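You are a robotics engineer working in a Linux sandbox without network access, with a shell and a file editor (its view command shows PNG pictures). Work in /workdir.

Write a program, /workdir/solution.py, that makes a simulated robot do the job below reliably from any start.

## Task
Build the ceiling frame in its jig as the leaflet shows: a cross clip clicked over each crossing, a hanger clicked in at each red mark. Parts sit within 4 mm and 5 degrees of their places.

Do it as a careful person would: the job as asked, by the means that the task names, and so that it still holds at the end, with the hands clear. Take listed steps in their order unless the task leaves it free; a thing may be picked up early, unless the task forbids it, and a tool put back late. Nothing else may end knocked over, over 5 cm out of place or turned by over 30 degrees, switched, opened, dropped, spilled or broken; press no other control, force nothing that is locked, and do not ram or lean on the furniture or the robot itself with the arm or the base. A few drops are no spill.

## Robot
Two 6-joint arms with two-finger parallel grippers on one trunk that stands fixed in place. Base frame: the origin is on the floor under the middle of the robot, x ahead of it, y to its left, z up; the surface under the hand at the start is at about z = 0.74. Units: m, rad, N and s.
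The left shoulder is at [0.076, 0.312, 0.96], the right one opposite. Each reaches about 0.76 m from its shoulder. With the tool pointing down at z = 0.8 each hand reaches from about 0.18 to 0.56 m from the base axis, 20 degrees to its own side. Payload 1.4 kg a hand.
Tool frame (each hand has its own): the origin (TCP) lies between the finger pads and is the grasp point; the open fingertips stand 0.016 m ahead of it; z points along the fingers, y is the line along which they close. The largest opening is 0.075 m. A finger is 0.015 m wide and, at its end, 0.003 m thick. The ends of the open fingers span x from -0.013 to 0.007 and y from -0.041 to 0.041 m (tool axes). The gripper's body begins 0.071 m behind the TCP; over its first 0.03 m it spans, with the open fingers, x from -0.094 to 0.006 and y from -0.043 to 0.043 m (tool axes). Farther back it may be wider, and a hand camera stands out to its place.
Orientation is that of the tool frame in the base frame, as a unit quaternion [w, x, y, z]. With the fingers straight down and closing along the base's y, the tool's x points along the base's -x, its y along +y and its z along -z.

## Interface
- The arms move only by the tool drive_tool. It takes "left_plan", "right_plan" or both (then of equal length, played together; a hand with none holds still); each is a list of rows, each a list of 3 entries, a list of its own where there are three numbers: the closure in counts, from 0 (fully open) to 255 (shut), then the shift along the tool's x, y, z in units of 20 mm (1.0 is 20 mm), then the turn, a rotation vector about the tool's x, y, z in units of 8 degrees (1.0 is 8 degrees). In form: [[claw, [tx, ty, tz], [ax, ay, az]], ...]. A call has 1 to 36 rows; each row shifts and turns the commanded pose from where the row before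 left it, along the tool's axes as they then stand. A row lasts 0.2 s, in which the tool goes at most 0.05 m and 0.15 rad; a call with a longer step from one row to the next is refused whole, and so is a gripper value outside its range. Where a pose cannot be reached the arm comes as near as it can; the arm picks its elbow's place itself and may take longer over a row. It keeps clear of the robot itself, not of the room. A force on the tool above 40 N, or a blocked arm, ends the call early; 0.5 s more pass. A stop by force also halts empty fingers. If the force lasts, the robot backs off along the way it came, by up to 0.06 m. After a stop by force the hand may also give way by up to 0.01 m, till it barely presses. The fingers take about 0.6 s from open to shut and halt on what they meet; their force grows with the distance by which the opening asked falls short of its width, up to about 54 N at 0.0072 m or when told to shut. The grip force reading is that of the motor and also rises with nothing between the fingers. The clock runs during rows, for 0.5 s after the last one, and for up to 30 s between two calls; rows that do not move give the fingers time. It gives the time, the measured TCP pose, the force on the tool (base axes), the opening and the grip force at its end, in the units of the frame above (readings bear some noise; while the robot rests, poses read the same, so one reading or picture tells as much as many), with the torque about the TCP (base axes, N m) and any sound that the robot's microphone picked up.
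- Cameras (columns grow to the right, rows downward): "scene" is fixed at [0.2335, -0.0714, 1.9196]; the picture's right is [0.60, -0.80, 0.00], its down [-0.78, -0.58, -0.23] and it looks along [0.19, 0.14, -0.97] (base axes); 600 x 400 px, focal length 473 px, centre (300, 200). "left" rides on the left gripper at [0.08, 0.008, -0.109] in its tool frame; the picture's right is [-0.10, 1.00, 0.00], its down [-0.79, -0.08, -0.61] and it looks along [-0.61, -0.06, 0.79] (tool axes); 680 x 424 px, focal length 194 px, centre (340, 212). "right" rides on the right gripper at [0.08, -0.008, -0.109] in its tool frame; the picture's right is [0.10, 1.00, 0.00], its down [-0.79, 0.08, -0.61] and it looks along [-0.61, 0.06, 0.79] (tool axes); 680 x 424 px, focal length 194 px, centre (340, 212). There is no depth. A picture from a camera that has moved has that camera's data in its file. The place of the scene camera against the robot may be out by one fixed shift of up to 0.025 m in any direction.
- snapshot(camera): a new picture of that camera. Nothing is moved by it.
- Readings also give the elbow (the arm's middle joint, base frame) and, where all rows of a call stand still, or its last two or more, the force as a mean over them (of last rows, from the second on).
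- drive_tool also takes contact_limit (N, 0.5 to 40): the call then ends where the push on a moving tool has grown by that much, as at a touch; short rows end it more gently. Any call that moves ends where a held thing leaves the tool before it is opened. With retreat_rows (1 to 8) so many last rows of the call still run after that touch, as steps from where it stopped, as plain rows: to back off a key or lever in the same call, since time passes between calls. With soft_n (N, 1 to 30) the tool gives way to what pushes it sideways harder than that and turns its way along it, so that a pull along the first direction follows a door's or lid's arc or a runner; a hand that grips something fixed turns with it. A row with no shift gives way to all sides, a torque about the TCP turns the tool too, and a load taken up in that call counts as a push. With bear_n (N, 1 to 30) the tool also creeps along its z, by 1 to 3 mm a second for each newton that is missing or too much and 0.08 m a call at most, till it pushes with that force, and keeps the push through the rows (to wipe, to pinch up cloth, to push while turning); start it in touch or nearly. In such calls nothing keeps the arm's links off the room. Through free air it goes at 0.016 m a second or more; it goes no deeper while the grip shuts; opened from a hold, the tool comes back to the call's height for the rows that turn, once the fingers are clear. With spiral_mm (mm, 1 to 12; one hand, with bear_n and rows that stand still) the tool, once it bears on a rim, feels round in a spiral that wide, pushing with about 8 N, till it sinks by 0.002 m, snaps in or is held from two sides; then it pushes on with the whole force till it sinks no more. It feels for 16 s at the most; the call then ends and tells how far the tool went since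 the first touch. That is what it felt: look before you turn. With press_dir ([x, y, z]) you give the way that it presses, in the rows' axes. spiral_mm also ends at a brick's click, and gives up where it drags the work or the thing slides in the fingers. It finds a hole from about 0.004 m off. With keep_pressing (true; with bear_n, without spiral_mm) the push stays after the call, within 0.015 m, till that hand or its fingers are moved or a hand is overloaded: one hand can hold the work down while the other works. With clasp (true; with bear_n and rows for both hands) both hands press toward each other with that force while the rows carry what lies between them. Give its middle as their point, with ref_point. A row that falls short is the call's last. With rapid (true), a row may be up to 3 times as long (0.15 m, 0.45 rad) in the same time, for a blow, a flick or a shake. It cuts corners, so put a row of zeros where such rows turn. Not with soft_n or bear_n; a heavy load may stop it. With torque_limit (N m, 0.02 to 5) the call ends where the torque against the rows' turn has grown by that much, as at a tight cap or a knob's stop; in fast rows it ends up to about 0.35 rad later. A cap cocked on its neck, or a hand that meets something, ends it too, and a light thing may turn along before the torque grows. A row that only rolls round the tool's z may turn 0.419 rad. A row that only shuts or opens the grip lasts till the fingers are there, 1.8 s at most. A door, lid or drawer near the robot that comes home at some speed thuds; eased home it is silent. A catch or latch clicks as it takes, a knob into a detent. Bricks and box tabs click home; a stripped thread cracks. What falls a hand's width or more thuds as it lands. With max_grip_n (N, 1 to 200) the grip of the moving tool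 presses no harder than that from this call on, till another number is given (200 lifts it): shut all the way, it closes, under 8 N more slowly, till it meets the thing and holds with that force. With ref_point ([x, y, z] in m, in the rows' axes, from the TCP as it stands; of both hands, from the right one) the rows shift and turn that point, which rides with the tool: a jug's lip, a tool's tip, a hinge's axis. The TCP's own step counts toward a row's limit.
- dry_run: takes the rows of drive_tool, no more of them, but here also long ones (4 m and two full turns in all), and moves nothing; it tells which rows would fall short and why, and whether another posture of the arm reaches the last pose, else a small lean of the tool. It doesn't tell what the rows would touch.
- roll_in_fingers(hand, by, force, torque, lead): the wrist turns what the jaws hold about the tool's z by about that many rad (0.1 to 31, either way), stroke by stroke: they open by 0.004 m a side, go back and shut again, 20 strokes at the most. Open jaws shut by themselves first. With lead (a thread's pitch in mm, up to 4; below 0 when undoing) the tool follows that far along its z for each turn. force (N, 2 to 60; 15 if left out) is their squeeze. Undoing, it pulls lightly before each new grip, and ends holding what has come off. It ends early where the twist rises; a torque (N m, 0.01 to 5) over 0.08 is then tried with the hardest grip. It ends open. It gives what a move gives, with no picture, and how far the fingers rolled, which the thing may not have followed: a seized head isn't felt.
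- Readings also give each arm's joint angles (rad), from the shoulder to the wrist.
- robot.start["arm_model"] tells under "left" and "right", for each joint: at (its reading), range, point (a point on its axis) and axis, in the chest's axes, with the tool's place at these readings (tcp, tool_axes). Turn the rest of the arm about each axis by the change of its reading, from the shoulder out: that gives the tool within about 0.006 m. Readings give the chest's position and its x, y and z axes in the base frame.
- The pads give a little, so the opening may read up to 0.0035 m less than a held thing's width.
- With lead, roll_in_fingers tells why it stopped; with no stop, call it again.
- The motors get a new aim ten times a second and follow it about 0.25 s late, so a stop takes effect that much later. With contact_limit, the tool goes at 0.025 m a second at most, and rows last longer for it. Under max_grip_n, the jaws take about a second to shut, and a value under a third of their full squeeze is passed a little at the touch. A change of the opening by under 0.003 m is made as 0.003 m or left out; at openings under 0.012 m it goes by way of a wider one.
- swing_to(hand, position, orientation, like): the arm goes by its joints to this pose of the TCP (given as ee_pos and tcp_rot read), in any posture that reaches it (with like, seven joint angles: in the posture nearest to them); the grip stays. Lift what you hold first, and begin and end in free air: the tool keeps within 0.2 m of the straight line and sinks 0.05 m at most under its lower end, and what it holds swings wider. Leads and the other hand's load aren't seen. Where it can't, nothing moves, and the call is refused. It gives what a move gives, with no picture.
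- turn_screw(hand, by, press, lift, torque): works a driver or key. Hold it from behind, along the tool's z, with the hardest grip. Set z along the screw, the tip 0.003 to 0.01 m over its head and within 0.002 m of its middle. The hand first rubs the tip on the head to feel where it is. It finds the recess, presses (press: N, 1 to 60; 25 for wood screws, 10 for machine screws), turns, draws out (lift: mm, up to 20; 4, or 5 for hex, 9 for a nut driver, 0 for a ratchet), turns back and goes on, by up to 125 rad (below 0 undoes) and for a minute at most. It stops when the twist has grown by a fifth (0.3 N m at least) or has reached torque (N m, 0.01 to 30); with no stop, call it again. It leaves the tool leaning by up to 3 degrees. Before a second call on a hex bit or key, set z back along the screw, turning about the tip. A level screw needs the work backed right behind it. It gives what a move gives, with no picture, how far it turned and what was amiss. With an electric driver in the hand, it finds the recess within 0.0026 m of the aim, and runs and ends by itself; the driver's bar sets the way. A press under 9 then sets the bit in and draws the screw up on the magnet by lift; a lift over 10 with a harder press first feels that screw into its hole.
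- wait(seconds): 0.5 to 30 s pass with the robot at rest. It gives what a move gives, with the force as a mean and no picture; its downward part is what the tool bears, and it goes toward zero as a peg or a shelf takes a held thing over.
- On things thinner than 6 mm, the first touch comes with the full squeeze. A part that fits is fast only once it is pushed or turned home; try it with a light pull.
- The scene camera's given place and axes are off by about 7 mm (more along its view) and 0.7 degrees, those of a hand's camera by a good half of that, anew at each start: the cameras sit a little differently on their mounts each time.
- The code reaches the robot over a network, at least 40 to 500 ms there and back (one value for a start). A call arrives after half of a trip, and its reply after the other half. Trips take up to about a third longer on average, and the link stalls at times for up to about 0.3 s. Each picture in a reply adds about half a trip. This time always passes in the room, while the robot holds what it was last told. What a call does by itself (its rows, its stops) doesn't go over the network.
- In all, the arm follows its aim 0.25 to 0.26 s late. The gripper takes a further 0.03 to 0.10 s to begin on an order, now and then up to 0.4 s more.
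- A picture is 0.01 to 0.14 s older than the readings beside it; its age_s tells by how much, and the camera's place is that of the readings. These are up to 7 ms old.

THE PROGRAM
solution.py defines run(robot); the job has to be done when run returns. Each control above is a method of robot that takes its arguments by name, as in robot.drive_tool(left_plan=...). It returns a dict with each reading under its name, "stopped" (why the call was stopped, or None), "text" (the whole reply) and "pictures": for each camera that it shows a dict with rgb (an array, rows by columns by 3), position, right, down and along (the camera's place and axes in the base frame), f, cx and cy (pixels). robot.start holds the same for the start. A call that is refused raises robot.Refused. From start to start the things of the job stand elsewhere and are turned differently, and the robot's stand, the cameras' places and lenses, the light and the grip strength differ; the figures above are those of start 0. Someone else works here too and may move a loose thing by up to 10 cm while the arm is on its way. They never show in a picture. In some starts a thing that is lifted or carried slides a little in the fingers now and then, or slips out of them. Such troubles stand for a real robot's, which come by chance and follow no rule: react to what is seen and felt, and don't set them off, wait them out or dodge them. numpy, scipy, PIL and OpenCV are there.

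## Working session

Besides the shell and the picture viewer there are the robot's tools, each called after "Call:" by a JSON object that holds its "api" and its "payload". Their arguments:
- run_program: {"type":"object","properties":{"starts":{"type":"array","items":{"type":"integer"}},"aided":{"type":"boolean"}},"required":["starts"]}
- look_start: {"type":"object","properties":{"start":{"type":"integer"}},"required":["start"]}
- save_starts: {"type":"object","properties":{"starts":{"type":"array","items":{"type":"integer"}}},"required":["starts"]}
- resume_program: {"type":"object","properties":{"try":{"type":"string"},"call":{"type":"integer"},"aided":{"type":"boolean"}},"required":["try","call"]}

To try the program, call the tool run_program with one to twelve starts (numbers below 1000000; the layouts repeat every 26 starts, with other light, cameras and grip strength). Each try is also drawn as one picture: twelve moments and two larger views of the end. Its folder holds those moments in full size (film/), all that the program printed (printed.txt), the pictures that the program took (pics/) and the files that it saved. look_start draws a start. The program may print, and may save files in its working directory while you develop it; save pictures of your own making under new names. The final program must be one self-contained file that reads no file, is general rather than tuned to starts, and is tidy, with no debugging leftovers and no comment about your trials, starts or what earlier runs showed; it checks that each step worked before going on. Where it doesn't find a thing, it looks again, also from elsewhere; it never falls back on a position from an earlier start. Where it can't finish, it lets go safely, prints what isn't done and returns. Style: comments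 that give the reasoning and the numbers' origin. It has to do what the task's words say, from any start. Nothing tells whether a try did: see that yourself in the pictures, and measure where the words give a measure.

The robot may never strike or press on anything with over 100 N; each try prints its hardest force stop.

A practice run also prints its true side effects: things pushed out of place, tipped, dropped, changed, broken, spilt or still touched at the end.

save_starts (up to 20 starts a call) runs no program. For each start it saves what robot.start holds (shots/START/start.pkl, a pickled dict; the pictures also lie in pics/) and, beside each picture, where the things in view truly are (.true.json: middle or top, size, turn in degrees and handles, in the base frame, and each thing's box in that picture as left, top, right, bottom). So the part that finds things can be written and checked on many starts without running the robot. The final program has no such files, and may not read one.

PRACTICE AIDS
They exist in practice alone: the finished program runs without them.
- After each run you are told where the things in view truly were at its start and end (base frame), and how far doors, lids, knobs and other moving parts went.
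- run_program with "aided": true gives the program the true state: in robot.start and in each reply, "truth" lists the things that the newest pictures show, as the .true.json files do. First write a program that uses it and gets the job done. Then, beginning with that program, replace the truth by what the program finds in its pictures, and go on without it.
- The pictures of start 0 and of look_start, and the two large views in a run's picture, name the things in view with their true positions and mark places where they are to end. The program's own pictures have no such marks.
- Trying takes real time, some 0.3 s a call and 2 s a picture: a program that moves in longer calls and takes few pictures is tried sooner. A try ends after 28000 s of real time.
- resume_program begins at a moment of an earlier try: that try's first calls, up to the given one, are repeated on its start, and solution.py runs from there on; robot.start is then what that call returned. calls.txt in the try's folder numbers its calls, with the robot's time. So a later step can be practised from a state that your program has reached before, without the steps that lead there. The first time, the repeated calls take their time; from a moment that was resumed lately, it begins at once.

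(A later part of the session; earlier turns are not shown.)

```bash
cd /workdir && cat src/a_geometry.py src/b_models.py
```

```text
"""Builds the ceiling frame in its jig, in the leaflet's order: three short channels, two long
ones across them, a cross clip over each of the six crossings, and a hanger at each red mark.

The arms' readings are out by degrees, so everything is measured with the hand cameras, against
the jig. The hands first survey the table. Then, part by part, a planner chooses hand and grip
(setting the part down for a new grip where one does not do); the part is picked up, measured in
the fingers, lined up over its seat by sight, worked in, and pressed until it is heard to snap.
Each of these steps is checked, and after a trouble the part is looked for and taken anew.
"""
import math

import cv2
import numpy as np
from scipy.spatial import ConvexHull, cKDTree
from scipy.spatial.distance import cdist
from scipy.spatial.transform import Rotation

MM = 1e-3
DEG = math.pi / 180
TABLE = 0.74                      # height of the table top
UP = np.array([0.0, 0.0, 1.0])
RNG = np.random.default_rng(0)
log = print  #DEV


# ---------------------------------------------------------------------------------------------
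# Poses: 4 x 4 matrices. Every helper also takes stacks of them.
# ---------------------------------------------------------------------------------------------

def rot(vec):
    return Rotation.from_rotvec(vec).as_matrix()


def rotvec(R):
    return Rotation.from_matrix(R).as_rotvec()


def about(axis, angle):
    """Rotation by angle about the x (0), y (1) or z (2) axis."""
    angle = np.asarray(angle, float)
    i, j = (axis + 1) % 3, (axis + 2) % 3
    R = np.zeros(angle.shape + (3, 3))
    R[..., axis, axis] = 1
    R[..., i, i] = R[..., j, j] = np.cos(angle)
    R[..., j, i] = np.sin(angle)
    R[..., i, j] = -np.sin(angle)
    return R


def pose(p=(0, 0, 0), R=np.eye(3)):
    p = np.asarray(p, float)
    T = np.zeros(np.broadcast_shapes(p.shape[:-1], R.shape[:-2]) + (4, 4))
    T[..., :3, :3], T[..., :3, 3], T[..., 3, 3] = R, p, 1
    return T


def inv(T):
    Rt = np.swapaxes(T[..., :3, :3], -1, -2)
    return pose(-(Rt @ T[..., :3, 3:])[..., 0], Rt)


def carry(T, P):
    """Points P (n x 3), given in the frame T, in the frame that T is given in."""
    return P @ np.swapaxes(T[..., :3, :3], -1, -2) + T[..., None, :3, 3]


def nudge(T, d):
    """T shifted by d[:3] and turned by d[3:] about its own origin, both in world axes."""
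    d = np.asarray(d, float)
    return pose(T[..., :3, 3] + d[..., :3], rot(d[..., 3:]) @ T[..., :3, :3])


def gap(A, B):
    """The nudge that takes B to A."""
    turn = rotvec(A[..., :3, :3] @ np.swapaxes(B[..., :3, :3], -1, -2))
    return np.concatenate([A[..., :3, 3] - B[..., :3, 3], turn], -1)


def raised(T, height):
    return pose(height * UP) @ T


def norm(v):
    return np.linalg.norm(v, axis=-1)


def skew(v):
    return np.cross(np.eye(3), v)


def spread(shift_mm, turn_deg, axes=np.eye(3)):
    """Covariance of a pose's error (a nudge), from standard deviations along the given axes."""
    L = np.zeros((6, 6))
    L[:3, :3], L[3:, 3:] = axes * np.multiply(shift_mm, MM), axes * np.multiply(turn_deg, DEG)
    return L @ L.T


def levered(covariance, lever):
    """The same error, as it shows at a point that lies lever away."""
    A = np.eye(6)
    A[:3, 3:] = -skew(lever)
    return A @ covariance @ A.T


def tool_axes(yaw, pitch=0.0):
    """Fingers down, leaning by pitch (degrees) towards the compass direction yaw."""
    return about(2, np.multiply(yaw, DEG)) @ about(1, math.pi - np.multiply(pitch, DEG))


# ---------------------------------------------------------------------------------------------
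# Shapes of the things, in mm, as measured in close hand-camera pictures.
# ---------------------------------------------------------------------------------------------

def mirrored(items):
    """Boxes or segments (two corners each), completed by their mirror images in x and y."""
    out = {}
    for a, b in items:
        for m in ((1, 1, 1), (-1, 1, 1), (1, -1, 1), (-1, -1, 1)):
            ends = np.array([a, b], float) * m
            out.setdefault(tuple(np.sort(ends, 0).ravel()), ends * MM)
    return np.array(list(out.values()))


def box_edges(lo, hi):
    edges = []
    for a in range(3):
        for i in (lo, hi):
            for j in (lo, hi):
                ends = np.array([lo, hi], float)
                ends[:, (a + 1) % 3], ends[:, (a + 2) % 3] = i[(a + 1) % 3], j[(a + 2) % 3]
                edges.append(ends)
    return edges


def sample(segments, step):
    """Points along segments, and the direction of the segment at each."""
    points, directions = [], []
    for a, b in segments:
        n = max(1, round(norm(b - a) / step))
        points.append(a + np.outer((np.arange(n) + 0.5) / n, b - a))
        directions.append(np.tile((b - a) / norm(b - a), (n, 1)))
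    return np.concatenate(points), np.concatenate(directions)


class Shape:
    """A body made of boxes, symmetric in x and y, with what pictures show of it.

    edges maps a weight to the segments that count so much in a match; without it, the boxes'
    own edges are taken. paint is a colour and the spots that have it."""

    def __init__(self, name, boxes, step, edges=None, paint=(None, ())):
        self.name, self.colour = name, paint[0]
        self.spots = mirrored((p, p) for p in paint[1]).reshape(-1, 2, 3)[:, 0]
        self.boxes = np.sort(mirrored(boxes), 1)
        self.lo, self.hi = self.boxes[:, 0].min(0), self.boxes[:, 1].max(0)
        self.middle = (self.lo + self.hi) / 2
        if edges is None:
            P, D = sample([e for box in self.boxes for e in box_edges(*box)], step * MM)
            # At a real edge one or three of the four quarters around it are solid.
            u, v = np.roll(D, 1, 1) * 0.2 * MM, np.roll(D, 2, 1) * 0.2 * MM
            solid = sum(self.distance(P + i * u + j * v) == 0 for i in (-1, 1) for j in (-1, 1))
            groups = {1: (P[solid % 2 == 1], D[solid % 2 == 1])}
        else:
            groups = {weight: sample(mirrored(segments), step * MM) for weight, segments in edges.items()}
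        self.points, self.directions = map(np.concatenate, zip(*groups.values()))
        self.weights = np.concatenate([np.full(len(P), weight) for weight, (P, D) in groups.items()])

    def sparse(self, count):
        """About so many of the points on its edges."""
        return self.points[::max(1, len(self.points) // count)]

    def distance(self, P):
        """Distance of points from the body, 0 inside it."""
        least = np.inf
        for lo, hi in self.boxes:
            out = P - np.clip(P, lo, hi)
            least = np.minimum(least, np.einsum("...i,...i", out, out))
        return np.sqrt(least)

    def hides(self, eye, P):
        """Whether the body is in the line of sight from eye to each point."""
        ray = P - eye
        ray[np.abs(ray) < 1e-9] = 1e-9
        a = (self.boxes[:, 0] + 0.05 * MM - eye) / ray[:, None]
        b = (self.boxes[:, 1] - 0.05 * MM - eye) / ray[:, None]
        enter, leave = np.minimum(a, b).max(2), np.maximum(a, b).min(2)
        return ((enter < leave) & (leave > 0) & (enter < 1 - 0.3 * MM / norm(ray)[:, None])).any(1)


# Colours: a layer of Picture.colour, the value at which it is surely not that colour, and that
# at which it surely is. In green excess, gold measures 0.25, wood 0.1, the table 0 and red -0.7.
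GOLD, RED, GREY = (2, 0.1, 0.18), (2, -0.12, -0.24), (1, 0.6, 0.35)


def channel(name, half, mark=None):
    """C profile, 47 x 18, along x, open side up. The origin is under the middle of its floor.
    Few edges run across it, and only they tell its place lengthwise, so they count more."""
    boxes = [((-half, -23.5, 0), (half, 23.5, 1)), ((-half, 22.5, 0), (half, 23.5, 18)),
             ((-half, 18.3, 17), (half, 23.5, 18))]
    edges = {1: [((-half, y, z), (half, y, z)) for y, z in ((23.5, 18), (18.3, 18), (23.5, 0), (8, 1.3))],
             2: [((half, 23.5, 0), (half, 23.5, 18))],
             5: [((half, -23.5, 1), (half, 23.5, 1)), ((half, 18.3, 18), (half, 23.5, 18))]}
    if mark is None:
        return Shape(name, boxes, 3, edges, (GREY, [(x, y, 1) for x in range(10, half, 25) for y in (0, 14)]))
    # The tabs on the floor beside each red mark, and the ends of the marks on the lips.
    edges[2] += [((mark + x, -5, z), (mark + x, 5, z)) for x, z in ((-22.5, 6), (-16.5, 1), (16.5, 1), (22.5, 6))]
    edges[15] = [((mark + x, 18.3, 18), (mark + x, 23.5, 18)) for x in (-15.3, 15.3)]
    return Shape(name, boxes, 3, edges, (RED, [(mark + x, 21, 18) for x in (-10, 0, 10)]))


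PLATE = 11.6                      # top of the jig's plate
PITCH, GAUGE, MARK = 125, 60, 62.5  # short slots at y = 0, +-125; long at x = +-60; red marks at +-62.5
RAIL_BOXES = [
    ((121.1, -164.5, PLATE), (136.7, 164.5, 21.3)),
    ((GAUGE - 36.9, 170.9, PLATE), (GAUGE + 36.9, 186.4, 39.7)),
    *[((100.4, y + s * 25.2, PLATE), (121.1, y + s * 37.6, 21.3)) for y in (0, PITCH) for s in (-1, 1)],
    *[((GAUGE + s * 24.5, 155.9, PLATE), (GAUGE + s * 36.9, 170.9, 39.7)) for s in (-1, 1)]]
JIG = Shape("jig", [((-139.8, -189.2, 0), (139.8, 189.2, PLATE)), *RAIL_BOXES], 5)
RAILS = Shape("the jig without the middle of its plate",
              [((125, -189.2, 0), (139.8, 189.2, PLATE)), ((-139.8, 175, 0), (139.8, 189.2, PLATE)), *RAIL_BOXES], 50)
SHORT = channel("short channel", 120)
LONG = channel("long channel", 170, MARK)
# A U of sheet metal with a rib on top. The bends are round, so the top looks a little small.
CLIP = Shape("clip", [((-25, -17.6, 27.7), (25, 17.6, 28.6)), ((24.6, -17.9, 0), (24.8, 17.9, 27.7)),
                      ((-15.5, -3.6, 28.6), (15.5, 3.6, 29.6))], 2,
             {1: [((-25, 17.6, 28.6), (25, 17.6, 28.6)), ((25, -17.6, 28.6), (25, 17.6, 28.6)),
                  ((24.7, 18, 0), (24.7, 18, 27)), ((24.7, -18, 0), (24.7, 18, 0))],
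              0.3: [((-15.5, 3.6, 29), (15.5, 3.6, 29)), ((15.5, -3.6, 29), (15.5, 3.6, 29))]},
             (GOLD, [*[(x, y, 28) for x in (6, 18) for y in (0, 11)], *[(24.7, 9, z) for z in (8, 20)]]))
HANGER = Shape("hanger", [((-16, -18, 0), (16, 18, 21)), ((-7, -6, 21), (7, 6, 105))], 2.5,
               paint=(GREY, [(9, 10, 10), *[(0, 0, z) for z in range(35, 100, 15)]]))
# The leaflet's board, with z out of its face and x up along it. It leans back by 30 degrees.
LEAFLET = Shape("leaflet", [((-150, -210, -60), (150, 210, 0))], 6,
                {1: [((-150, 210, 0), (150, 210, 0)), ((150, -210, 0), (150, 210, 0))]})
LEAFLET_ON_FOOT = pose(R=about(1, -60 * DEG)) @ pose((0.15, 0, 0))
# The beam that carries the arms and their two posts, with the 25 mm that the robot itself keeps
# from them. The origin lies between the shoulders.
TRUNK = Shape("trunk", [((-100, -520, -190), (100, 520, -85)), ((-65, 235, -105), (65, 365, 40))], 100)
PARKED_ARM = Shape("parked arm", [((-130, -160, -200), (130, 160, 200))], 100)

# A finger, in the tool frame; y counts outward from its pad. Its front face lies at x = 6.5.
FINGER_OUTER = np.array([(6.5, -0.1, 15), (6.5, 2.7, 6), (6.5, 4.3, -4), (6.5, 6.7, -16),
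                         (6.5, 14.4, -34), (6.5, 21, -50)])
FINGER_BACK = np.array([(-2, 0, 15), (-13, 0, 6), (-24, 0, -10), (-37, 0, -30)])
FINGER_END = np.array([(6.5, 0.5, 10.8), (6.5, 2.5, 10.8)])
# The same as two convex pieces, a millimetre too large, for what a finger hides.
FINGER_PLANES = [ConvexHull(np.array(corners) * MM).equations for corners in (
    [(7.5, 0, 13), (7.5, 3.5, 13), (-3, 0, 17), (-3, 3, 17), (-15, 0, 6), (-30, 0, -16),
     (7.5, 0, -16), (7.5, 8, -16)],
    [(7.5, 0, -16), (7.5, 8, -16), (-30, 0, -16), (7.5, 0, -65), (7.5, 28, -65), (-70, 0, -65)])]
# The outline of the gripper's body as the hand's camera sees it.
BODY_HALF = np.array([(6, 66, -63), (6, 60, -75), (6, 40, -86), (6, 33, -130)]) * MM
BODY_OUTLINE = np.r_[BODY_HALF, BODY_HALF[::-1] * (1, -1, 1)]


def on_fingers(points_mm, opening):
    """Points given for one finger, placed on both."""
    P = np.asarray(points_mm) * MM + (0, opening / 2, 0)
    return np.concatenate([P, P * (1, -1, 1)])


class Fingers:
    """The outline of both fingers as the hand's camera sees it."""
    name, colour = "fingers", None

    def __init__(self, opening):
        pairs = [*zip(FINGER_OUTER, FINGER_OUTER[1:]), *zip(FINGER_BACK, FINGER_BACK[1:]), *[FINGER_END] * 3]
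        self.points, self.directions = sample(on_fingers(pairs, opening), 2 * MM)
        self.weights = np.ones(len(self.points))
```

```bash
cd /workdir && cat src/c_vision.py src/e_room.py
```

```text
# ---------------------------------------------------------------------------------------------
# Vision: a known shape is laid over the edges in a picture.
# ---------------------------------------------------------------------------------------------

class Picture:
    """A hand camera's picture, with the best known pose of the camera and the tool."""
    BINS = 12                     # edge directions that are told apart
    GRADES = 1500                 # colours are kept as small integers, to save memory

    def __init__(self, shot, tool, mount, opening, doubt=None):
        rgb, self.f = shot["rgb"], shot["f"]
        self.rgb = rgb  #DEV
        self.centre = np.array([shot["cx"], shot["cy"]]) - 0.5
        self.size = np.array(rgb.shape[1::-1])
        self.tool, self.mount, self.opening, self.tool_doubt = tool, mount, opening, doubt
        self.sighted = False      # whether the jig has confirmed that pose
        # Logarithms make an edge equally strong in light and in shade.
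        g = np.log(rgb.astype(np.float32) + 20)
        colour = cv2.GaussianBlur(np.dstack([
            g.mean(2), 2 * (g[..., 0] - g[..., 2]), 2 * g[..., 1] - g[..., 0] - g[..., 2]]), (0, 0), 0.7)
        self.colour = np.rint(colour * self.GRADES).astype(np.int16)
        self.edge_distance = self.measure_edges(colour)
        self.glare = cv2.erode(cv2.medianBlur(rgb, 3)[..., 1], np.ones((3, 3))) > 243
        outline = carry(inv(mount), BODY_OUTLINE)
        outline = np.rint(self.centre + self.f * outline[:, :2] / outline[:, 2:]).astype(np.int32)
        self.body = cv2.fillPoly(np.zeros(rgb.shape[:2], np.uint8), [outline], 1) > 0

    @property
    def camera(self):
        return self.tool @ self.mount

    def doubt(self, T):
        """How uncertain this view of a thing at T is."""
        return levered(self.tool_doubt, T[:3, 3] - self.tool[:3, 3])

    def measure_edges(self, colour):
        """For each direction, every pixel's distance (in quarters) from the nearest edge that runs that way."""
        gx, gy = (cv2.Sobel(colour, cv2.CV_32F, i, 1 - i, scale=1 / 8) for i in (1, 0))
        xx, yy, xy = (gx * gx).sum(2), (gy * gy).sum(2), (gx * gy).sum(2)
        angle = 0.5 * np.arctan2(2 * xy, xx - yy)
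        strength = np.sqrt((xx + yy + np.hypot(xx - yy, 2 * xy)) / 2)
        # Most pixels lie on plain surfaces, so a low percentile tells the camera's grain.
        faint = max(0.025, 3 * float(np.percentile(strength, 30)))
        dx, dy = ((1000 * strength * f(angle)).astype(np.int16) for f in (np.cos, np.sin))
        edge = cv2.Canny(dx, dy, 1000 * faint, 1500 * faint, L2gradient=True) > 0
        maps = []
        for k in range(self.BINS):
            fits = edge & (np.abs(np.sin(angle - k * math.pi / self.BINS)) < math.sin(15 * DEG))
            distance = cv2.distanceTransform((~fits).astype(np.uint8), cv2.DIST_L2, 3)
            maps.append((4 * np.minimum(distance, 63.75)).astype(np.uint8))
        return np.array(maps)

    def project(self, P):
        """Pixels of world points, and whether they are in the frame and beside the gripper's body."""
        Q = carry(inv(self.camera), P)
        uv = self.centre + self.f * Q[..., :2] / np.maximum(Q[..., 2:], 1e-3)
        inside = (Q[..., 2] > 0.02) & (uv > 4).all(-1) & (uv < self.size - 5).all(-1)
        return uv, inside & ~self.lookup(self.body, uv)

    def lookup(self, mask, uv):
        u, v = np.moveaxis(np.clip(np.rint(uv), 0, self.size - 1).astype(int), -1, 0)
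        return mask[v, u]

    def behind_fingers(self, P):
        eye, P = self.mount[:3, 3], carry(inv(self.tool), P)
        hidden = np.zeros(len(P), bool)
        for side in (1, -1):
            flip, pad = np.array([1, side, 1]), np.array([0, self.opening / 2, 0])
            start, ray = eye * flip - pad, (P - eye) * flip
            for planes in FINGER_PLANES:
                rate = ray @ planes[:, :3].T + 1e-12
                t = -(planes[:, :3] @ start + planes[:, 3]) / rate
                enter = np.where(rate < 0, t, 0).max(1)
                hidden |= enter < np.minimum(np.where(rate > 0, t, 1).min(1), 1)
        return hidden

    def shows(self, P, bodies):
        """Which world points are in view; bodies are (shape, pose) pairs that may hide them."""
        seen = self.project(P)[1]
        seen[seen] = ~self.behind_fingers(P[seen])
        for shape, T in bodies:
            back = inv(T)
            seen[seen] = ~shape.hides((back @ self.camera)[:3, 3], carry(back, P[seen]))
        return seen

    def rate(self, P, D, poses, tolerance):
        """Quick match (0 to 1) of edge points P with directions D, for a whole stack of poses."""
        out, worth = [], (1 / (1 + (np.arange(256) / (4 * tolerance)) ** 2) ** 2).astype(np.float32)
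        for chunk in np.array_split((inv(self.camera) @ poses).astype(np.float32), 1 + len(poses) // 2000):
            x, y, z = np.moveaxis(chunk[:, :3, :3] @ P.T.astype(np.float32) + chunk[:, :3, 3:], 1, 0)
            a, b, c = np.moveaxis(chunk[:, :3, :3] @ D.T.astype(np.float32), 1, 0)
            z = np.maximum(z, 1e-3)
            u, v = (np.rint(self.f * w / z + o).astype(np.int32) for w, o in zip((x, y), self.centre))
            k = np.rint(np.arctan2(x * c - a * z, b * z - y * c) * (self.BINS / math.pi)).astype(np.int32)
            inside = (u >= 0) & (v >= 0) & (u < self.size[0]) & (v < self.size[1])
            d = self.edge_distance[k % self.BINS, v * inside, u * inside]
            out.append(np.where(inside, worth[d], 0.2).mean(1))
        return np.concatenate(out)

    def offsets(self, P, D, window):
        """For world edge points: how many pixels beside each the picture has an edge, how far that
        can be trusted, how well it matches, and how the offset changes as the point moves."""
        R = self.camera[:3, :3]
        Q, D = carry(inv(self.camera), P), D @ R
        ray = Q[:, :2] / Q[:, 2:]
        along = D[:, :2] - ray * D[:, 2:]
        along /= norm(along)[:, None] + 1e-12
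        normal = along[:, ::-1] * (-1, 1)
        slope = np.c_[normal, -(normal * ray).sum(1)] * (self.f / Q[:, 2:]) @ R.T
        reach = max(3, round(2.5 * window))
        steps = np.arange(-reach - 1, reach + 1.1, 0.5)
        line = (self.centre + self.f * ray)[:, None] + steps[:, None] * normal[:, None]
        colour = sum(cv2.remap(self.colour, (line + o * along[:, None]).astype(np.float32), None,
                               cv2.INTER_LINEAR, borderMode=cv2.BORDER_REPLICATE) for o in (-1.2, 0, 1.2))
        g = norm(np.subtract(colour[:, 2:], colour[:, :-2], dtype=np.float32)) / (3 * self.GRADES)
        before, here, after = g[:, :-2], g[:, 1:-1], g[:, 2:]
        peak = (here >= before) & (here > after)
        place = steps[2:-2] + peak * 0.25 * (before - after) / np.minimum(before - 2 * here + after, -1e-9)
        weight = peak * here ** 2 / (here ** 2 + 0.04 ** 2) * np.exp(-0.5 * (place / window) ** 2)
        total = weight.sum(1)
        # Where bare metal shines white, no edge can show: it gets the benefit of the doubt.
        quality = np.maximum(weight.max(1), 0.6 * self.lookup(self.glare, self.centre + self.f * ray))
        return (weight * place).sum(1) / (total + 1e-9), total / (total + 0.15), quality, slope


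class Match:
    """A fitted pose. score: how well edges and colour match (0 to 1); seen: share of the edges
    that are in view; extent: how much outline that is; odd: distance from the expected pose in
    standard deviations."""

    def __init__(self, T, score=0.0, seen=0.0, extent=0.0, odd=0.0, covariance=None):
        self.pose, self.score, self.seen, self.extent = T, score, seen, extent
        self.odd, self.covariance = odd, covariance


def visible_edges(pic, shape, T, others):
    """Points, directions and weights of the edges in view, and each point's share of its spot in
    the picture: a face seen edge-on lays all its edges on one line, and that counts only once."""
    if isinstance(shape, Fingers):
        return shape.points, shape.directions, shape.weights, shape.weights
    P = carry(T, shape.points)
    seen = pic.shows(P, [(shape, T), *others])
    uv = pic.project(P[seen])[0]
    crowd = cKDTree(uv).query_ball_point(uv, 2, return_length=True)
    return shape.points[seen], shape.directions[seen], shape.weights[seen], 1 / crowd


def off_colour(pic, shape, T, others):
    """0 if most of the shape's spots have its colour, up to 1 if none has."""
    P = carry(T, shape.spots) if shape.colour else np.zeros((0, 3))
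    uv = pic.project(P[pic.shows(P, others)])[0]
    if len(uv) < 3:
        return 0.0
    layer, no, yes = shape.colour
    has = np.clip((pic.lookup(pic.colour, uv)[:, layer] / pic.GRADES - no) / (yes - no), 0, 1)
    return max(0, 1 - np.maximum(has, 0.5 * pic.lookup(pic.glare, uv)).mean() / 0.6)


def refine(pic, shape, T, expected, doubt, others, windows=(2.5, 1.5, 1.0)):
    """Gauss-Newton fit of a pose to the edges near it; doubt is the spread() about expected."""
    prior = np.linalg.inv(doubt)
    for window in windows:
        P, D, weight, share = visible_edges(pic, shape, T, others)
        if len(P) < 20:
            return Match(T)
        for _ in range(3):
            arm = P @ T[:3, :3].T
            offset, trust, quality, slope = pic.offsets(arm + T[:3, 3], D @ T[:3, :3].T, window)
            trust *= np.sqrt(weight * share)
            J = np.c_[slope, np.cross(arm, slope)]
            H = J.T @ (J * trust[:, None]) + prior
            T = nudge(T, np.linalg.solve(H, J.T @ (trust * offset) + prior @ gap(expected, T)))
    off = gap(T, expected)
    # Seen at a flat angle, metal mirrors the room: a very good outline counts even without the colour.
    score = np.average(quality, weights=weight * share)
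    score -= min(0.27, score / 2) * off_colour(pic, shape, T, others)
    return Match(T, score, len(P) / len(shape.points), weight @ share, math.sqrt(off @ prior @ off), np.linalg.inv(H))


def best_of(matches, penalties):
    """Chance scores about 0.4. What a match has beyond that counts by the outline that it rests on."""
    most = max(m.extent for m in matches) + 1e-9
    return matches[np.argmax([(m.score - 0.4) * math.sqrt(m.extent / most) - p for m, p in zip(matches, penalties)])]


def draw(weights, count):
    """Indices, in random order, each about as often as its weight says."""
    marks = (np.arange(count) + RNG.random()) / count * weights.sum()
    return RNG.permutation(np.searchsorted(np.cumsum(weights), marks))


def locate(pic, shape, expected, doubt, others=(), tries=1500, keep=4):
    """Finds a shape near its expected pose. Thin parts have many parallel edges, and a fit locks
    on the wrong one as readily as on the right one, so it starts from the best of many guesses."""
    P, D, weight, share = visible_edges(pic, shape, expected, others)
    if len(P) < 20:
        return Match(expected)
    some = draw(weight * share, min(150, len(P)))
    scale = np.linalg.cholesky(doubt).T
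    guesses = RNG.normal(size=(tries, 6)) * 1.3
    for tolerance, scatter in ((5, 0.4), (3, 0.15), (2, 0)):
        rating = pic.rate(P[some], D[some], nudge(expected, guesses @ scale), tolerance)
        guesses = guesses[np.argsort(0.002 * norm(guesses) ** 2 - rating)]
        if scatter:
            guesses = np.repeat(guesses[:tries // 25], 15, 0)
            guesses += RNG.normal(size=guesses.shape) * scatter
    starts, outlines = [expected], [pic.project(carry(expected, P[some]))[0]]
    for T in nudge(expected, guesses[:200] @ scale):
        outline = pic.project(carry(T, P[some]))[0]
        if len(starts) <= keep and norm(np.array(outlines) - outline).mean(1).min() > 2:
            starts.append(T)
            outlines.append(outline)
    matches = [refine(pic, shape, T, expected, doubt, others) for T in starts]
    return best_of(matches, [0.002 * m.odd ** 2 for m in matches])


def distinct(poses, rating, count, apart, turned):
    """The best-rated poses that differ from each other by a distance or by an angle."""
    chosen = []
    for T in poses[np.argsort(-rating)[:60 * count]]:
        if all(norm(T[:3, 3] - S[:3, 3]) > apart or np.trace(T[:3, :3].T @ S[:3, :3]) < 1 + 2 * math.cos(turned)
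               for S in chosen):
            chosen.append(T)
            if len(chosen) == count:
                break
    return chosen


def grid(xs, ys, yaws, z=TABLE):
    x, y, yaw = (a.ravel() for a in np.meshgrid(xs, ys, yaws))
    return pose(np.c_[x, y, np.full_like(x, z)], about(2, yaw))


def find_jig(pic):
    """The jig, seen by an arm whose readings may still be out by 10 mm and 6 degrees."""
    places = grid(np.arange(0.26, 0.58, 0.008), np.arange(-0.2, 0.28, 0.008), np.arange(-18, 19, 3) * DEG)
    tops = np.nonzero(JIG.points[:, 2] > 20 * MM)[0]
    some = RNG.permutation(tops)[:120]
    rating = pic.rate(JIG.points[some], JIG.directions[some], places, 5)
    matches = []
    for T in distinct(places, rating, 8, 0.02, 5 * DEG):
        # The error of tilt turns the jig about the point of the table that the camera looks at.
        for _ in range(2):
            match = locate(pic, JIG, T, spread(6, 2), keep=2)
            T = match.pose
        matches.append(match)
    return max(matches, key=lambda m: m.score * min(1, m.seen / 0.3))


# ---------------------------------------------------------------------------------------------
# Keeping clear: the hand is a cloud of balls, everything else is boxes.
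# ---------------------------------------------------------------------------------------------

def finger_balls():
    """(x, y, z, radius) in mm, row by row up the finger; higher balls include a margin."""
    balls = []
    for z, back, front, radius in ((14.3, -2, 1, 1.5), (11, -6, 5, 1.5), (7, -10.5, 5, 1.5), (2, -14, 5, 1.8),
                                   (-4, -18, 4.5, 2.3), (-10, -22, 4, 3), (-17, -25, 3, 4),
                                   (-26, -30, 2, 6), (-38, -40, 0, 9), (-55, -65, -3, 14)):
        count = 1 + math.ceil((front - back) / max(6, 1.8 * radius))
        balls += [(x, radius, z, radius) for x in np.linspace(back, front, count)]
    return np.array(balls)


FINGER_BALLS = finger_balls()
BODY_BALLS = np.array([*[(x, y, -90, 23) for x in (-12, -44, -76) for y in (-38, 0, 38)],
                       (-44, 0, -125, 40), (-44, 0, -166, 42),                    # motors
                       (75, -8, -129, 27), (75, 8, -129, 27),                     # camera
                       (45, 0, -128, 24), (10, 0, -130, 24)]) * MM                # its bracket
HAND_RADII = np.r_[np.tile(FINGER_BALLS[:, 3], 2) * MM, BODY_BALLS[:, 3]]


def rooms(P, radii, bodies, floor=TABLE):
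    """For each row of balls, the least distance from the floor and from each body (up to 40 mm)."""
    radii = np.broadcast_to(radii, P.shape[1])
    least = np.full((len(P), 1 + len(bodies)), 0.04)
    lo, hi = (P.swapaxes(1, 2) - radii).min(2), (P.swapaxes(1, 2) + radii).max(2)
    least[:, 0] = lo[:, 2] - floor
    for k, (shape, T) in enumerate(bodies, 1):
        middle, half = carry(T, shape.middle[None]), np.abs(T[:3, :3]) @ (shape.hi - shape.middle) + 0.04
        rows = np.nonzero(((lo < middle + half) & (hi > middle - half)).all(1))[0]
        if len(rows):
            Q = carry(inv(T), P[rows])
            out = np.abs(Q - shape.middle) - (shape.hi - shape.middle)
            row, ball = np.nonzero(np.maximum(np.maximum(out[..., 0], out[..., 1]), out[..., 2]) < radii + 0.04)
            np.minimum.at(least[:, k], rows[row], shape.distance(Q[row, ball]) - radii[ball])
    return np.minimum(least, 0.04)


def room(P, radii, bodies, floor=TABLE):
    return rooms(P, radii, bodies, floor).min(-1)


def hand_balls(tools, opening):
    """Centres of the hand's balls at a row of tool poses; opening may differ by row."""
    fingers = on_fingers(FINGER_BALLS[:, :3], 0)
    fingers = fingers + np.multiply.outer(np.ones(len(tools)) * opening / 2, np.sign(fingers) * (0, 1, 0))
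    return np.concatenate([carry(tools, fingers), carry(tools, BODY_BALLS[:, :3])], 1)


def arm_balls(arm, q, opening):
    """Centres and radii of the balls of hand, wrist and forearm at joint angles q (n x 6)."""
    _, joints, axes = chain(q)
    links = [joints[:, 3] + s * (joints[:, 2] - joints[:, 3]) for s in (0, 0.2, 0.4)]
    links.append(joints[:, 4] - 0.065 * axes[:, 4])     # the wrist's motor stands out
    centres = np.concatenate([hand_balls(arm.forward(q), opening), np.stack(links, 1) + arm.true_foot], 1)
    return centres, np.r_[HAND_RADII, [0.045] * 4]


def parked_beside(arm, margin):
    """The other arm as a body, set nearer by a margin."""
    return PARKED_ARM, pose((0.155 + margin, (margin - 0.435) * arm.side, 1.145 - margin))


def hand_room(arm, q, opening, bodies):
    return room(*arm_balls(arm, q, opening), [*bodies, parked_beside(arm, 0.025)])


def find_route(arm, goal, bodies, load=None):
    """A path of joint angles to the goal angles that keeps 30 mm clear, or as much as it can.
    Towards its ends it may near each body as much as these ends do.

    load holds the points of a carried part, in the tool frame. The lowest route is preferred,
    so that a part that slips has not far to fall."""
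    bodies = [*bodies, parked_beside(arm, 0)]
    floor = TABLE + 0.015         # so that it also passes over parts that someone has moved

    def clearance(q):
        free = rooms(*arm_balls(arm, q, arm.opening), bodies, floor)
        return free if load is None else np.c_[free, rooms(carry(arm.forward(q), load), 0, bodies, floor)]

    def lifted(q, height):
        T = arm.forward(q)
        above = arm.backward(raised(T, height))
        if within_limits(above, 0.5):
            return above
        return q - np.eye(6)[1] * height / max(0.3, norm(T[:2, 3] - arm.foot[:2]))

    start = arm.joints
    ends = clearance(np.array([start, goal])) - 2 * MM
    heights = sorted(((a, b) for a in (0, 0.03, 0.06, 0.1, 0.15) for b in (0, 0.03, 0.06, 0.1, 0.15)), key=sum)
    plain = [[lifted(start, a), lifted(goal, b)] for a, b in heights]
    detours = [[lifted(start, RNG.uniform(0, 0.15)),
                lifted((start + goal) / 2, RNG.uniform(0.05, 0.15)) + RNG.normal(size=6) * (0.1 + k / 300),
                lifted(goal, RNG.uniform(0, 0.15))] for k in range(150)]
    for margin, options in [(0.03, plain), *[(margin, plain + detours) for margin in (0.018, 0.008, 0.002)]]:
        for vias in options:
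            path = finely(np.array([start, *vias, goal]))
            steps = norm(np.diff(carry(arm.forward(path), np.zeros((1, 3)) if load is None else load), axis=0))
            way = np.r_[0, np.cumsum(steps.max(1))][:, None]
            need = np.minimum(ends[0] + 5 * margin * way, ends[1] + 5 * margin * (way[-1] - way))
            need = np.minimum(need, margin)
            if within_limits(np.array(vias), -0.5).all() and all(
                    (clearance(path[::k]) >= need[::k]).all() for k in (5, 1)):
                return path
    return None
```

```bash
cd /workdir && cat src/d_arm.py src/f_search.py
```

```text
# ---------------------------------------------------------------------------------------------
# An arm. Lengths and limits are those of robot.start["arm_model"]. The joints are counted as
# azimuth, shoulder, elbow, wrist pitch, wrist yaw (0 when straight) and roll.
# ---------------------------------------------------------------------------------------------

UPPER, FORE, FORE_OFFSET, WRIST = 0.264, 0.245, 0.06, 0.0739
TCP_FROM_WRIST = np.array([0.044, 0, 0.1664])
# The elbow is straight at 0.24. Near that, the force reckoned from the motors is wild and stops the arm.
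LOWEST = np.array([-2.2, -1.0, 0.5, -1.536, -1.536, -2.06])
HIGHEST = np.array([2.2, 2.06, 3.05, 1.536, 1.536, 2.06])
# Room kept to the limits: for the readings' error, and at the elbow for control near full reach.
RESERVE = np.array([0, 0.1, 0.3, 0.12, 0.12, 0.12])
# Each joint is a spring towards its aim (N m / rad, from the force read while pressing on a top).
STIFFNESS = np.array([80, 80, 80, 10, 10, 10])
# Friction holds a joint 3 to 10 mrad behind its aim. A run-up, always from the same side and from
# above, makes that lag the same each time: the hand then lands within about 0.6 mm.
RUN_UP = np.outer([1, 1, 0.66, 0.33, 0], [-14, -30, -25, 25, -16, -16]) * 1e-3


def chain(q):
    """Tool pose, and a point and the axis of each joint, from the foot of the shoulder."""
    q = np.moveaxis(np.asarray(q, float), -1, 0)
    base = about(2, q[0])
    upper, fore, link = (base @ about(1, a) for a in np.cumsum(q[1:4], 0))
    shoulder = base[..., 0] * 0.02
    elbow = shoulder + upper[..., 2] * UPPER
    bend = elbow + fore[..., 2] * FORE - fore[..., 0] * FORE_OFFSET
    wrist = bend + link[..., 2] * WRIST
    R = link @ about(0, q[4]) @ about(2, q[5])
    points = np.stack([0 * shoulder, shoulder, elbow, bend, wrist, wrist], -2)
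    axes = np.stack([base[..., 2], *[base[..., 1]] * 3, link[..., 0], R[..., 2]], -2)
    return pose(wrist + R @ TCP_FROM_WRIST, R), points, axes


def unchain(T):
    """Joint angles (elbow up) for tool poses. Out of reach, the elbow comes out straight."""
    R = T[..., :3, :3]
    wrist = T[..., :3, 3] - R @ TCP_FROM_WRIST
    azimuth = np.arctan2(wrist[..., 1], wrist[..., 0])
    A = about(2, -azimuth) @ R
    lean = np.arctan2(A[..., 0, 2], A[..., 2, 2]) % (2 * math.pi)
    yaw = -np.arcsin(np.clip(A[..., 1, 2], -1, 1))
    roll = np.arctan2(A[..., 1, 0], A[..., 1, 1])
    r = norm(wrist[..., :2]) - 0.02 - WRIST * np.sin(lean)
    z = wrist[..., 2] - WRIST * np.cos(lean)
    fore = math.hypot(FORE, FORE_OFFSET)
    fold = np.arccos(np.clip((r * r + z * z - UPPER ** 2 - fore ** 2) / (2 * UPPER * fore), -1, 1))
    shoulder = np.arctan2(r, z) - np.arctan2(fore * np.sin(fold), UPPER + fore * np.cos(fold))
    elbow = fold + math.atan2(FORE_OFFSET, FORE)
    return np.stack([azimuth, shoulder, elbow, lean - shoulder - elbow, yaw, roll], -1)


def within_limits(q, reserve=1.0):
    return ((q > LOWEST + reserve * RESERVE) & (q < HIGHEST - reserve * RESERVE)).all(-1)


def allowed(aims):
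    """Aims brought within the joints' limits. Where the elbow must be bent more, shoulder and
    wrist make up for it, so that the hand comes nearer and does not sink."""
    aims = aims + np.outer(np.maximum(LOWEST[2] + 0.03 - aims[:, 2], 0), (0, -0.5, 1, -0.5, 0, 0))
    return np.clip(aims, LOWEST + 0.03, HIGHEST - 0.03)


def finely(corners):
    """A path through these joint angles, in steps of 0.03 rad at most."""
    legs = [np.linspace(a, b, 2 + int(np.abs(b - a).max() / 0.03))[1:] for a, b in zip(corners, corners[1:])]
    return np.concatenate([corners[:1], *legs])


class Trouble(Exception):
    """A step did not go as planned."""


class Arm:
    """Moves one hand and knows where it truly is.

    The readings are out by some degrees. Every sight of the jig tells the true pose of the hand,
    and a model of the errors is fitted to these: a shift of the arm's foot, an offset and a sag
    at each joint, and an offset of the tool."""
    PRIOR = np.r_[np.array([30, 20, 2]) * MM, np.array([3.5, 2.5, 2.5, 2.5, 2.5, 2.5]) * DEG,
                  np.array([0.01, 3, 3, 5, 5, 5]) * DEG, np.full(3, 1 * MM), np.full(3, 0.3 * DEG)]
    FLOOR = spread(0.8, 0.2)      # what the model does not explain

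    def __init__(self, link, hand):
        self.link, self.hand = link, hand
        self.side = 1 if hand == "left" else -1
        self.foot = np.array([0.06, 0.3 * self.side, 0.96])
        # The camera's place on the hand as the task gives it, until the fingers tell it better.
        axes = np.array([[-0.0974 * self.side, -0.7873, -0.6089], [0.9952, -0.077 * self.side, -0.0597 * self.side],
                         [0, -0.6118, 0.791]])
        self.mount = pose((0.08, 0.008 * self.side, -0.1095), rot(rotvec(axes)))
        self.errors, self.errors_doubt = np.zeros(len(self.PRIOR)), np.diag(self.PRIOR ** 2)
        self.sightings = []
        self.trim = np.eye(4)         # what the latest sight of the jig adds to the model, hereabouts
        self.claw = 0
        self.aim = self.read_joints   # the readings that the joints are expected to come to

    # -- readings --

    def reading(self, name):
        return self.link.state[f"{self.hand}_{name}"]

    @property
    def opening(self):
        return self.reading("opening")

    @property
    def elbow_straight(self):
        return self.reading("joint angles")[3] < 0.35

    @property
    def read_joints(self):
        w, x, y, z = self.reading("tcp_rot")
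        return unchain(pose(self.reading("ee_pos") - self.foot, Rotation.from_quat([x, y, z, w]).as_matrix()))

    @property
    def joints(self):
        return self.read_joints + self.bend(self.read_joints, self.errors)

    @property
    def tool(self):
        return self.forward(self.joints)

    # -- the model --

    @staticmethod
    def bend(q, errors):
        """True minus read joint angles. The sag goes with the lever that the hand's weight has."""
        T, points, axes = chain(q)
        weight = T[..., None, :3, 3] + (T[..., :3, :3] @ (-0.03, 0, -0.11))[..., None, :]
        return errors[3:9] + errors[9:15] * (np.cross(weight - points, -UP) * axes).sum(-1)

    @property
    def true_foot(self):
        return self.foot + self.errors[:3]

    def model(self, q, errors):
        return pose(self.foot + errors[:3]) @ chain(q)[0] @ nudge(np.eye(4), errors[15:])

    def forward(self, q):
        return self.trim @ self.model(q, self.errors)

    def backward(self, T):
        return unchain(pose(-self.true_foot) @ inv(self.trim) @ T @ inv(nudge(np.eye(4), self.errors[15:])))

    def predict(self, read):
        """True tool poses for joint readings, and how they change with the model's numbers."""
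        T, *moved = (self.model(read + self.bend(read, e), e)
                     for e in [self.errors, *(self.errors + 1e-5 * np.eye(len(self.errors)))])
        return T, np.stack([gap(M, T) for M in moved], -1) / 1e-5

    def doubt(self, read):
        J = self.predict(read)[1]
        return J @ self.errors_doubt @ J.T + self.FLOOR

    def learn(self, true_tool, covariance):
        """Takes in a sighting of the present pose; it replaces an earlier one from much the same."""
        here = self.read_joints
        self.sightings = [s for s in self.sightings if np.abs(s[0] - here).max() > 0.12]
        self.sightings.append((here, true_tool, np.linalg.inv(np.linalg.cholesky(covariance + self.FLOOR))))
        read, seen, whiten = map(np.array, zip(*self.sightings))
        for turn in range(4):
            T, J = self.predict(read)
            miss, J = (whiten @ gap(seen, T)[..., None])[..., 0], whiten @ J
            trust = 1 / np.sqrt(1 + (norm(miss) / 6) ** 2) if turn else np.ones(len(miss))
            miss, J = (miss * trust[:, None]).ravel(), np.concatenate(J * trust[:, None, None])
            self.errors_doubt = np.linalg.inv(J.T @ J + np.diag(self.PRIOR ** -2))
            self.errors = self.errors + self.errors_doubt @ (J.T @ miss - self.errors / self.PRIOR ** 2)
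        self.trim = true_tool @ inv(self.predict(here)[0])

    # -- moving --

    def play(self, aims):
        """Aims the joints at these readings, one in each row. Where the robot can't follow, it
        goes on from the pose that it reached, and so must the aim."""
        for k in range(0, len(aims), 36):
            T = chain(np.array([self.aim, *aims[k:k + 36]]))[0]
            rows = [[self.claw, (S[:3, 3] / 0.02).tolist(), (rotvec(S[:3, :3]) / (8 * DEG)).tolist()]
                    for S in inv(T[:-1]) @ T[1:]]
            stopped = self.link.move("drive_tool", **{f"{self.hand}_plan": rows})
            if self.elbow_straight:
                self.bend_elbow()
                raise Trouble("the elbow has gone straight")
            if stopped or "out of reach" in self.link.state["text"]:
                self.aim = self.read_joints
                if stopped or len(aims) > k + 36 or norm(gap(chain(self.aim)[0], T[-1])[:3]) > 0.03:
                    raise Trouble(stopped or "the arm can't go there")
            else:
                self.aim = aims[k:k + 36][-1]

    def bend_elbow(self):
        """Rows can't be trusted to bend a straight elbow the right way; a move by the joints can."""
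        for _ in range(3):
            if self.elbow_straight:
                position = np.array(self.reading("ee_pos"))
                inward = (self.foot - position) * (1, 1, 0)
                self.link.move("swing_to", hand=self.hand, orientation=list(self.reading("tcp_rot")),
                               position=(position + 0.06 * inward / norm(inward) + 0.05 * UP).tolist(),
                               like=np.add(self.reading("joint angles"), (0, -0.5, 0, 1, -0.5, 0, 0)).tolist())
        self.aim = self.read_joints

    def as_read(self, q):
        return q - self.bend(q - self.bend(q, self.errors), self.errors)

    def paced(self, aims, stride):
        """Rows along a path of aims, within the limits of a row."""
        aims = finely(np.array([self.aim, *allowed(aims)]))
        T = chain(aims)[0]
        steps = gap(T[1:], T[:-1])
        effort = np.maximum(norm(steps[:, :3]) / stride, norm(steps[:, 3:]) / 0.14)
        clock = np.r_[0, np.cumsum(np.maximum(effort, np.abs(np.diff(aims, axis=0)).max(1) / 0.2) + 1e-9)]
        marks = np.linspace(0, clock[-1], math.ceil(clock[-1]) + 1)
        if len(marks) > 3:        # half-length rows at both ends soften the start and the stop
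            marks = np.sort(np.r_[marks, marks[1] / 2, marks[-1] - marks[1] / 2])
        return np.stack([np.interp(marks[1:], clock, joint) for joint in aims.T], -1)

    def follow(self, path, stride=0.04, run_up=False):
        """Goes along a path of true joint angles. What the hand is still off after a run-up comes
        from its weight, and is made up for from there on."""
        aims = self.paced(self.as_read(path), stride)
        self.play(np.r_[aims, aims[-1] + RUN_UP] if run_up else aims)
        if run_up:
            self.aim = self.read_joints

    def line(self, goal, stride=0.02, run_up=False):
        """Goes straight to a true tool pose."""
        start = self.forward(self.aim + self.bend(self.aim, self.errors))
        self.follow(self.backward(nudge(start, np.outer(np.linspace(0, 1, 9)[1:], gap(goal, start)))), stride, run_up)

    def settle(self, goal, tolerance=1 * MM, tries=2):
        """Height counts half: it is the least repeatable, and the least important."""
        for _ in range(tries):
            self.line(goal, run_up=True)
            miss = gap(goal, self.tool)
            if norm(miss[:3] * (1, 1, 0.5)) < tolerance and norm(miss[3:]) * 0.12 < tolerance:
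                break
        if norm(miss[:3]) > 8 * MM:
            raise Trouble("the hand does not get to its place")

    def arrive(self, goal):
        """Goes straight to a pose from a settled one. Gives how far it stays short along the fingers."""
        for aim in range(2):
            start = self.forward(self.aim + self.bend(self.aim, self.errors))
            short = (inv(self.tool) @ goal)[2, 3]
            if not aim or 1.5 * MM < short < 6 * MM:
                self.line(start @ pose(short * UP) if aim else goal, 0.01)
        return (inv(self.tool) @ goal)[2, 3]

    def bearing(self, tools, spot, force):
        """Aims that make the hand, held at these poses, push with a force at a spot (tool frame).

        Aiming the hand beyond what it touches would tilt it and drag it outward by a centimetre.
        Instead each joint's spring is wound up by just the torque that this force puts on it."""
        read = self.as_read(self.backward(tools))
        T, points, axes = chain(read)
        torque = (np.cross(carry(T, spot[None]) - points, np.asarray(force)[..., None, :]) * axes).sum(-1)
        return allowed(read + torque / STIFFNESS)

    def set_opening(self, width):
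        self.claw = int(np.clip(round(255 * (1 - width / 0.075)), 0, 255))
        self.play([self.aim])

    def look(self):
        return Picture(self.link.snapshot(self.hand), self.tool, self.mount, self.opening, self.doubt(self.read_joints))


class Link:
    """The robot's calls, with the latest readings and the sounds heard."""

    def __init__(self, robot):
        self.robot, self.state = robot, robot.start
        self.snapped = False

    def move(self, call, **arguments):
        """Makes a call that moves. Gives why it was stopped or refused, or None."""
        try:
            self.state = getattr(self.robot, call)(**arguments)
        except self.robot.Refused as refusal:
            return str(refusal)
        self.snapped |= "snap" in self.state["text"]
        return self.state["stopped"]

    def snapshot(self, camera):
        return self.robot.snapshot(camera=camera)["pictures"][camera]


# ---------------------------------------------------------------------------------------------
# Searching for parts whose place is not known: many poses are tried against several pictures.
# ---------------------------------------------------------------------------------------------

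class Ground:
    """A height map of the table and of what is known to lie on it."""
    CELL, CORNER, SIZE = 2 * MM, np.array([0, -1.2]), (600, 1200)

    def __init__(self, bodies):
        self.height = np.full(self.SIZE, TABLE, np.float32)
        for body in bodies:
            self.add(*body)

    def add(self, shape, T):
        for box in shape.boxes:
            corners = carry(T, np.stack(np.meshgrid(*box.T), -1).reshape(-1, 3))
            outline = cv2.convexHull(self.cells(corners)[:, ::-1].copy())
            top = cv2.fillConvexPoly(np.zeros_like(self.height), outline, corners[:, 2].max())
            self.height = np.maximum(self.height, top)

    def taken(self, shape, T):
        """Whether something else lies where this would lie."""
        P = shape.middle + 0.8 * (shape.points - shape.middle)
        return (self.under(carry(T, P)) > TABLE + MM).mean() > 0.15

    def cells(self, P):
        return np.rint((P[..., :2] - self.CORNER) / self.CELL).astype(np.int32)

    def under(self, P):
        return self.height[tuple(np.moveaxis(np.clip(self.cells(P), 0, np.subtract(self.SIZE, 1)), -1, 0))]

    def drop(self, shape, poses):
        """Lowers each pose until it touches, and lets it tip for as long as its middle sinks."""
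        P = shape.sparse(50) - shape.middle

        def lowered(T):
            Q = carry(T, P)
            return raised(T, (self.under(Q) - Q[..., 2]).max(1)[:, None])

        poses = lowered(poses @ pose(shape.middle))
        uneven = np.nonzero(np.ptp(self.under(carry(poses, P)), axis=1) > 0)[0]
        for angle in np.repeat([12, 6, 3, 1.5], 3) * DEG if len(uneven) else ():
            tipped = lowered(nudge(poses[uneven], RNG.normal(size=(len(uneven), 6)) * (0, 0, 0, angle, angle, 0)))
            lower = tipped[:, 2, 3] < poses[uneven, 2, 3]
            poses[uneven[lower]] = tipped[lower]
        return poses @ pose(-shape.middle)


def rate_across(pictures, shape, P, D, poses, tolerance):
    """The mean of each pose's two best ratings, among the pictures that show it from near by."""
    middles = carry(poses, shape.middle[None])[:, 0]
    ratings = np.full((len(pictures) + 2, len(poses)), 0.25)
    for rating, pic in zip(ratings, pictures):
        distance = norm(middles - pic.camera[:3, 3])
        near = np.nonzero(distance < 0.45)[0]
        near = near[pic.shows(middles[near], [])]
        # The pictures disagree by some millimetres, and that is the more pixels the nearer a thing is.
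        for band, scale in enumerate((2, 1.4, 1)):
            group = near[np.digitize(distance[near], (0.22, 0.32)) == band]
            if len(group):
                rating[group] = pic.rate(P, D, poses[group], tolerance * scale)
    return np.sort(ratings, 0)[-2:].mean(0)


def propose(pictures, shape, rest, area, ground, tipping, count):
    """The likeliest poses of a shape that lies on this rest, with its middle in the area."""
    centre, half = area
    from_above = ~shape.hides(inv(rest)[:3, 2] * 10, shape.points)
    order = draw(from_above * shape.weights, 70)
    P, D = shape.points[order], shape.directions[order]
    # One pose per 8 x 8 mm, and per turn that moves the part's ends by 10 mm.
    arm = norm((shape.hi - shape.lo) @ np.abs(rest[:2, :3].T)) / 2
    turns = math.pi if abs(rest[2, 2]) > 0.9 else 2 * math.pi
    total = int(np.prod(np.divide(half, 4 * MM)) * turns * max(arm, 0.05) / 0.01)
    poses, ratings = [], []
    for first in range(0, total, 20000):
        u = np.outer(np.arange(first, first + 20000), 1.22074408 ** -np.arange(1.0, 4)) % 1   # an even spread
        T = centre @ pose((2 * u - 1) * (*half, 0), about(2, u[:, 2] * turns)) @ rest
        T = ground.drop(shape, T) if tipping else T[ground.under(T[:, :3, 3]) < TABLE + MM]
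        rating = rate_across(pictures, shape, P[:30], D[:30], T, 6)
        best = np.argsort(-rating)[:max(200, 3000 * 20000 // total)]
        poses.append(T[best])
        ratings.append(rating[best])
    poses, rating = np.concatenate(poses), np.concatenate(ratings)
    scatter = np.array([3 * MM, 3 * MM, tipping * 1.5 * MM, *[tipping * 2 * MM / arm] * 2, 3 * MM / arm])
    for keep, tolerance, size in ((1500, 4, 1), (500, 3, 0.5), (200, 3, 0.3)):
        # Each survivor is replaced by the best of its variants, so that no part crowds out another.
        poses = np.repeat(poses[np.argsort(-rating)[:keep]], 8, 0) @ pose(shape.middle)
        poses = nudge(poses, RNG.normal(size=(len(poses), 6)) * scatter * size) @ pose(-shape.middle)
        rating = rate_across(pictures, shape, P, D, poses, tolerance).reshape(-1, 8)
        poses, rating = poses[rating.argmax(1) + 8 * np.arange(len(rating))], rating.max(1)
        rating[~leading(poses, rating, shape, 3)] = 0
    return [(rating[k], poses[k]) for k in np.argsort(-rating * leading(poses, rating, shape, 1))[:count]]


def leading(poses, rating, shape, count):
    """Marks the poses that have fewer than count better ones close by."""
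    middles, axes = carry(poses, shape.middle[None])[:, 0], poses[:, :3, 0]
    close = (cdist(middles, middles) < 12 * MM) & (np.abs(axes @ axes.T) > math.cos(15 * DEG))
    return (close & (rating > rating[:, None])).sum(1) < count


def verify(pictures, shape, T, bodies, tipping):
    """Fits a proposed pose in the three pictures that show it best, and joins the results."""
    P = carry(T, shape.points[::3])
    worth = [pic.shows(P, [(shape, T), *bodies]).mean() / norm(P.mean(0) - pic.camera[:3, 3]) ** 2 for pic in pictures]
    views = [k for k in np.argsort(worth)[-3:] if worth[k] > max(0.8, 0.25 * max(worth))]
    if not views:
        return Match(T)
    doubt = spread((2.5, 2.5, 0.5 + 2 * tipping), (0.3 + 3 * tipping, 0.3 + 3 * tipping, 3))
    matches = [locate(pictures[k], shape, T, doubt + pictures[k].doubt(T), bodies, tries=300, keep=1) for k in views]
    weights = np.array([worth[k] for k in views])
    score = np.average([m.score for m in matches], weights=weights)
    weights *= [m.score ** 4 + 1e-9 for m in matches]
    return Match(nudge(T, np.average([gap(m.pose, T) for m in matches], 0, weights)), score)


def search(pictures, shape, rests, count, area, bodies, tipping, least):
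    """Up to count poses of a shape among the known bodies; with tipping, also on top of them.
    The area is a pose on the table and half its length and width. Real parts score about 0.8,
    chance about 0.45; none is taken under least."""
    ground, found, doubtful = Ground(bodies), [], []

    def accept(match, score):
        if match.score > score and len(found) < count and (tipping or not ground.taken(shape, match.pose)):
            found.append(match.pose)
            ground.add(shape, match.pose)

    proposals = [p for rest in rests for p in propose(pictures, shape, rest, area, ground, tipping, 40)]
    for _, T in sorted(proposals, key=lambda p: -p[0]):
        if len(found) < count and len(doubtful) < 25 and (tipping or not ground.taken(shape, T)):
            doubtful.append(verify(pictures, shape, T, bodies + [(shape, S) for S in found], tipping))
            accept(doubtful[-1], 0.85 if tipping else 0.76)
            log(f"   {shape.name} {_:.2f} {doubtful[-1].score:.2f} {np.round(T[:3, 3], 3)} {T[2, 2]:.1f}")  #DEV
    for match in sorted(doubtful, key=lambda m: -m.score):
        accept(match, least)
    return found


def find_leaflet(pictures, jig):
    """The leaflet stands behind the jig and faces the robot."""
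    places = jig @ grid(np.arange(0.2, 0.4, 0.008), np.arange(-0.12, 0.12, 0.008), np.arange(-9, 10, 1.5) * DEG, 0)
    places = places @ LEAFLET_ON_FOOT
    return places[sum(pic.rate(LEAFLET.points[::3], LEAFLET.directions[::3], places, 4) for pic in pictures).argmax()]
```

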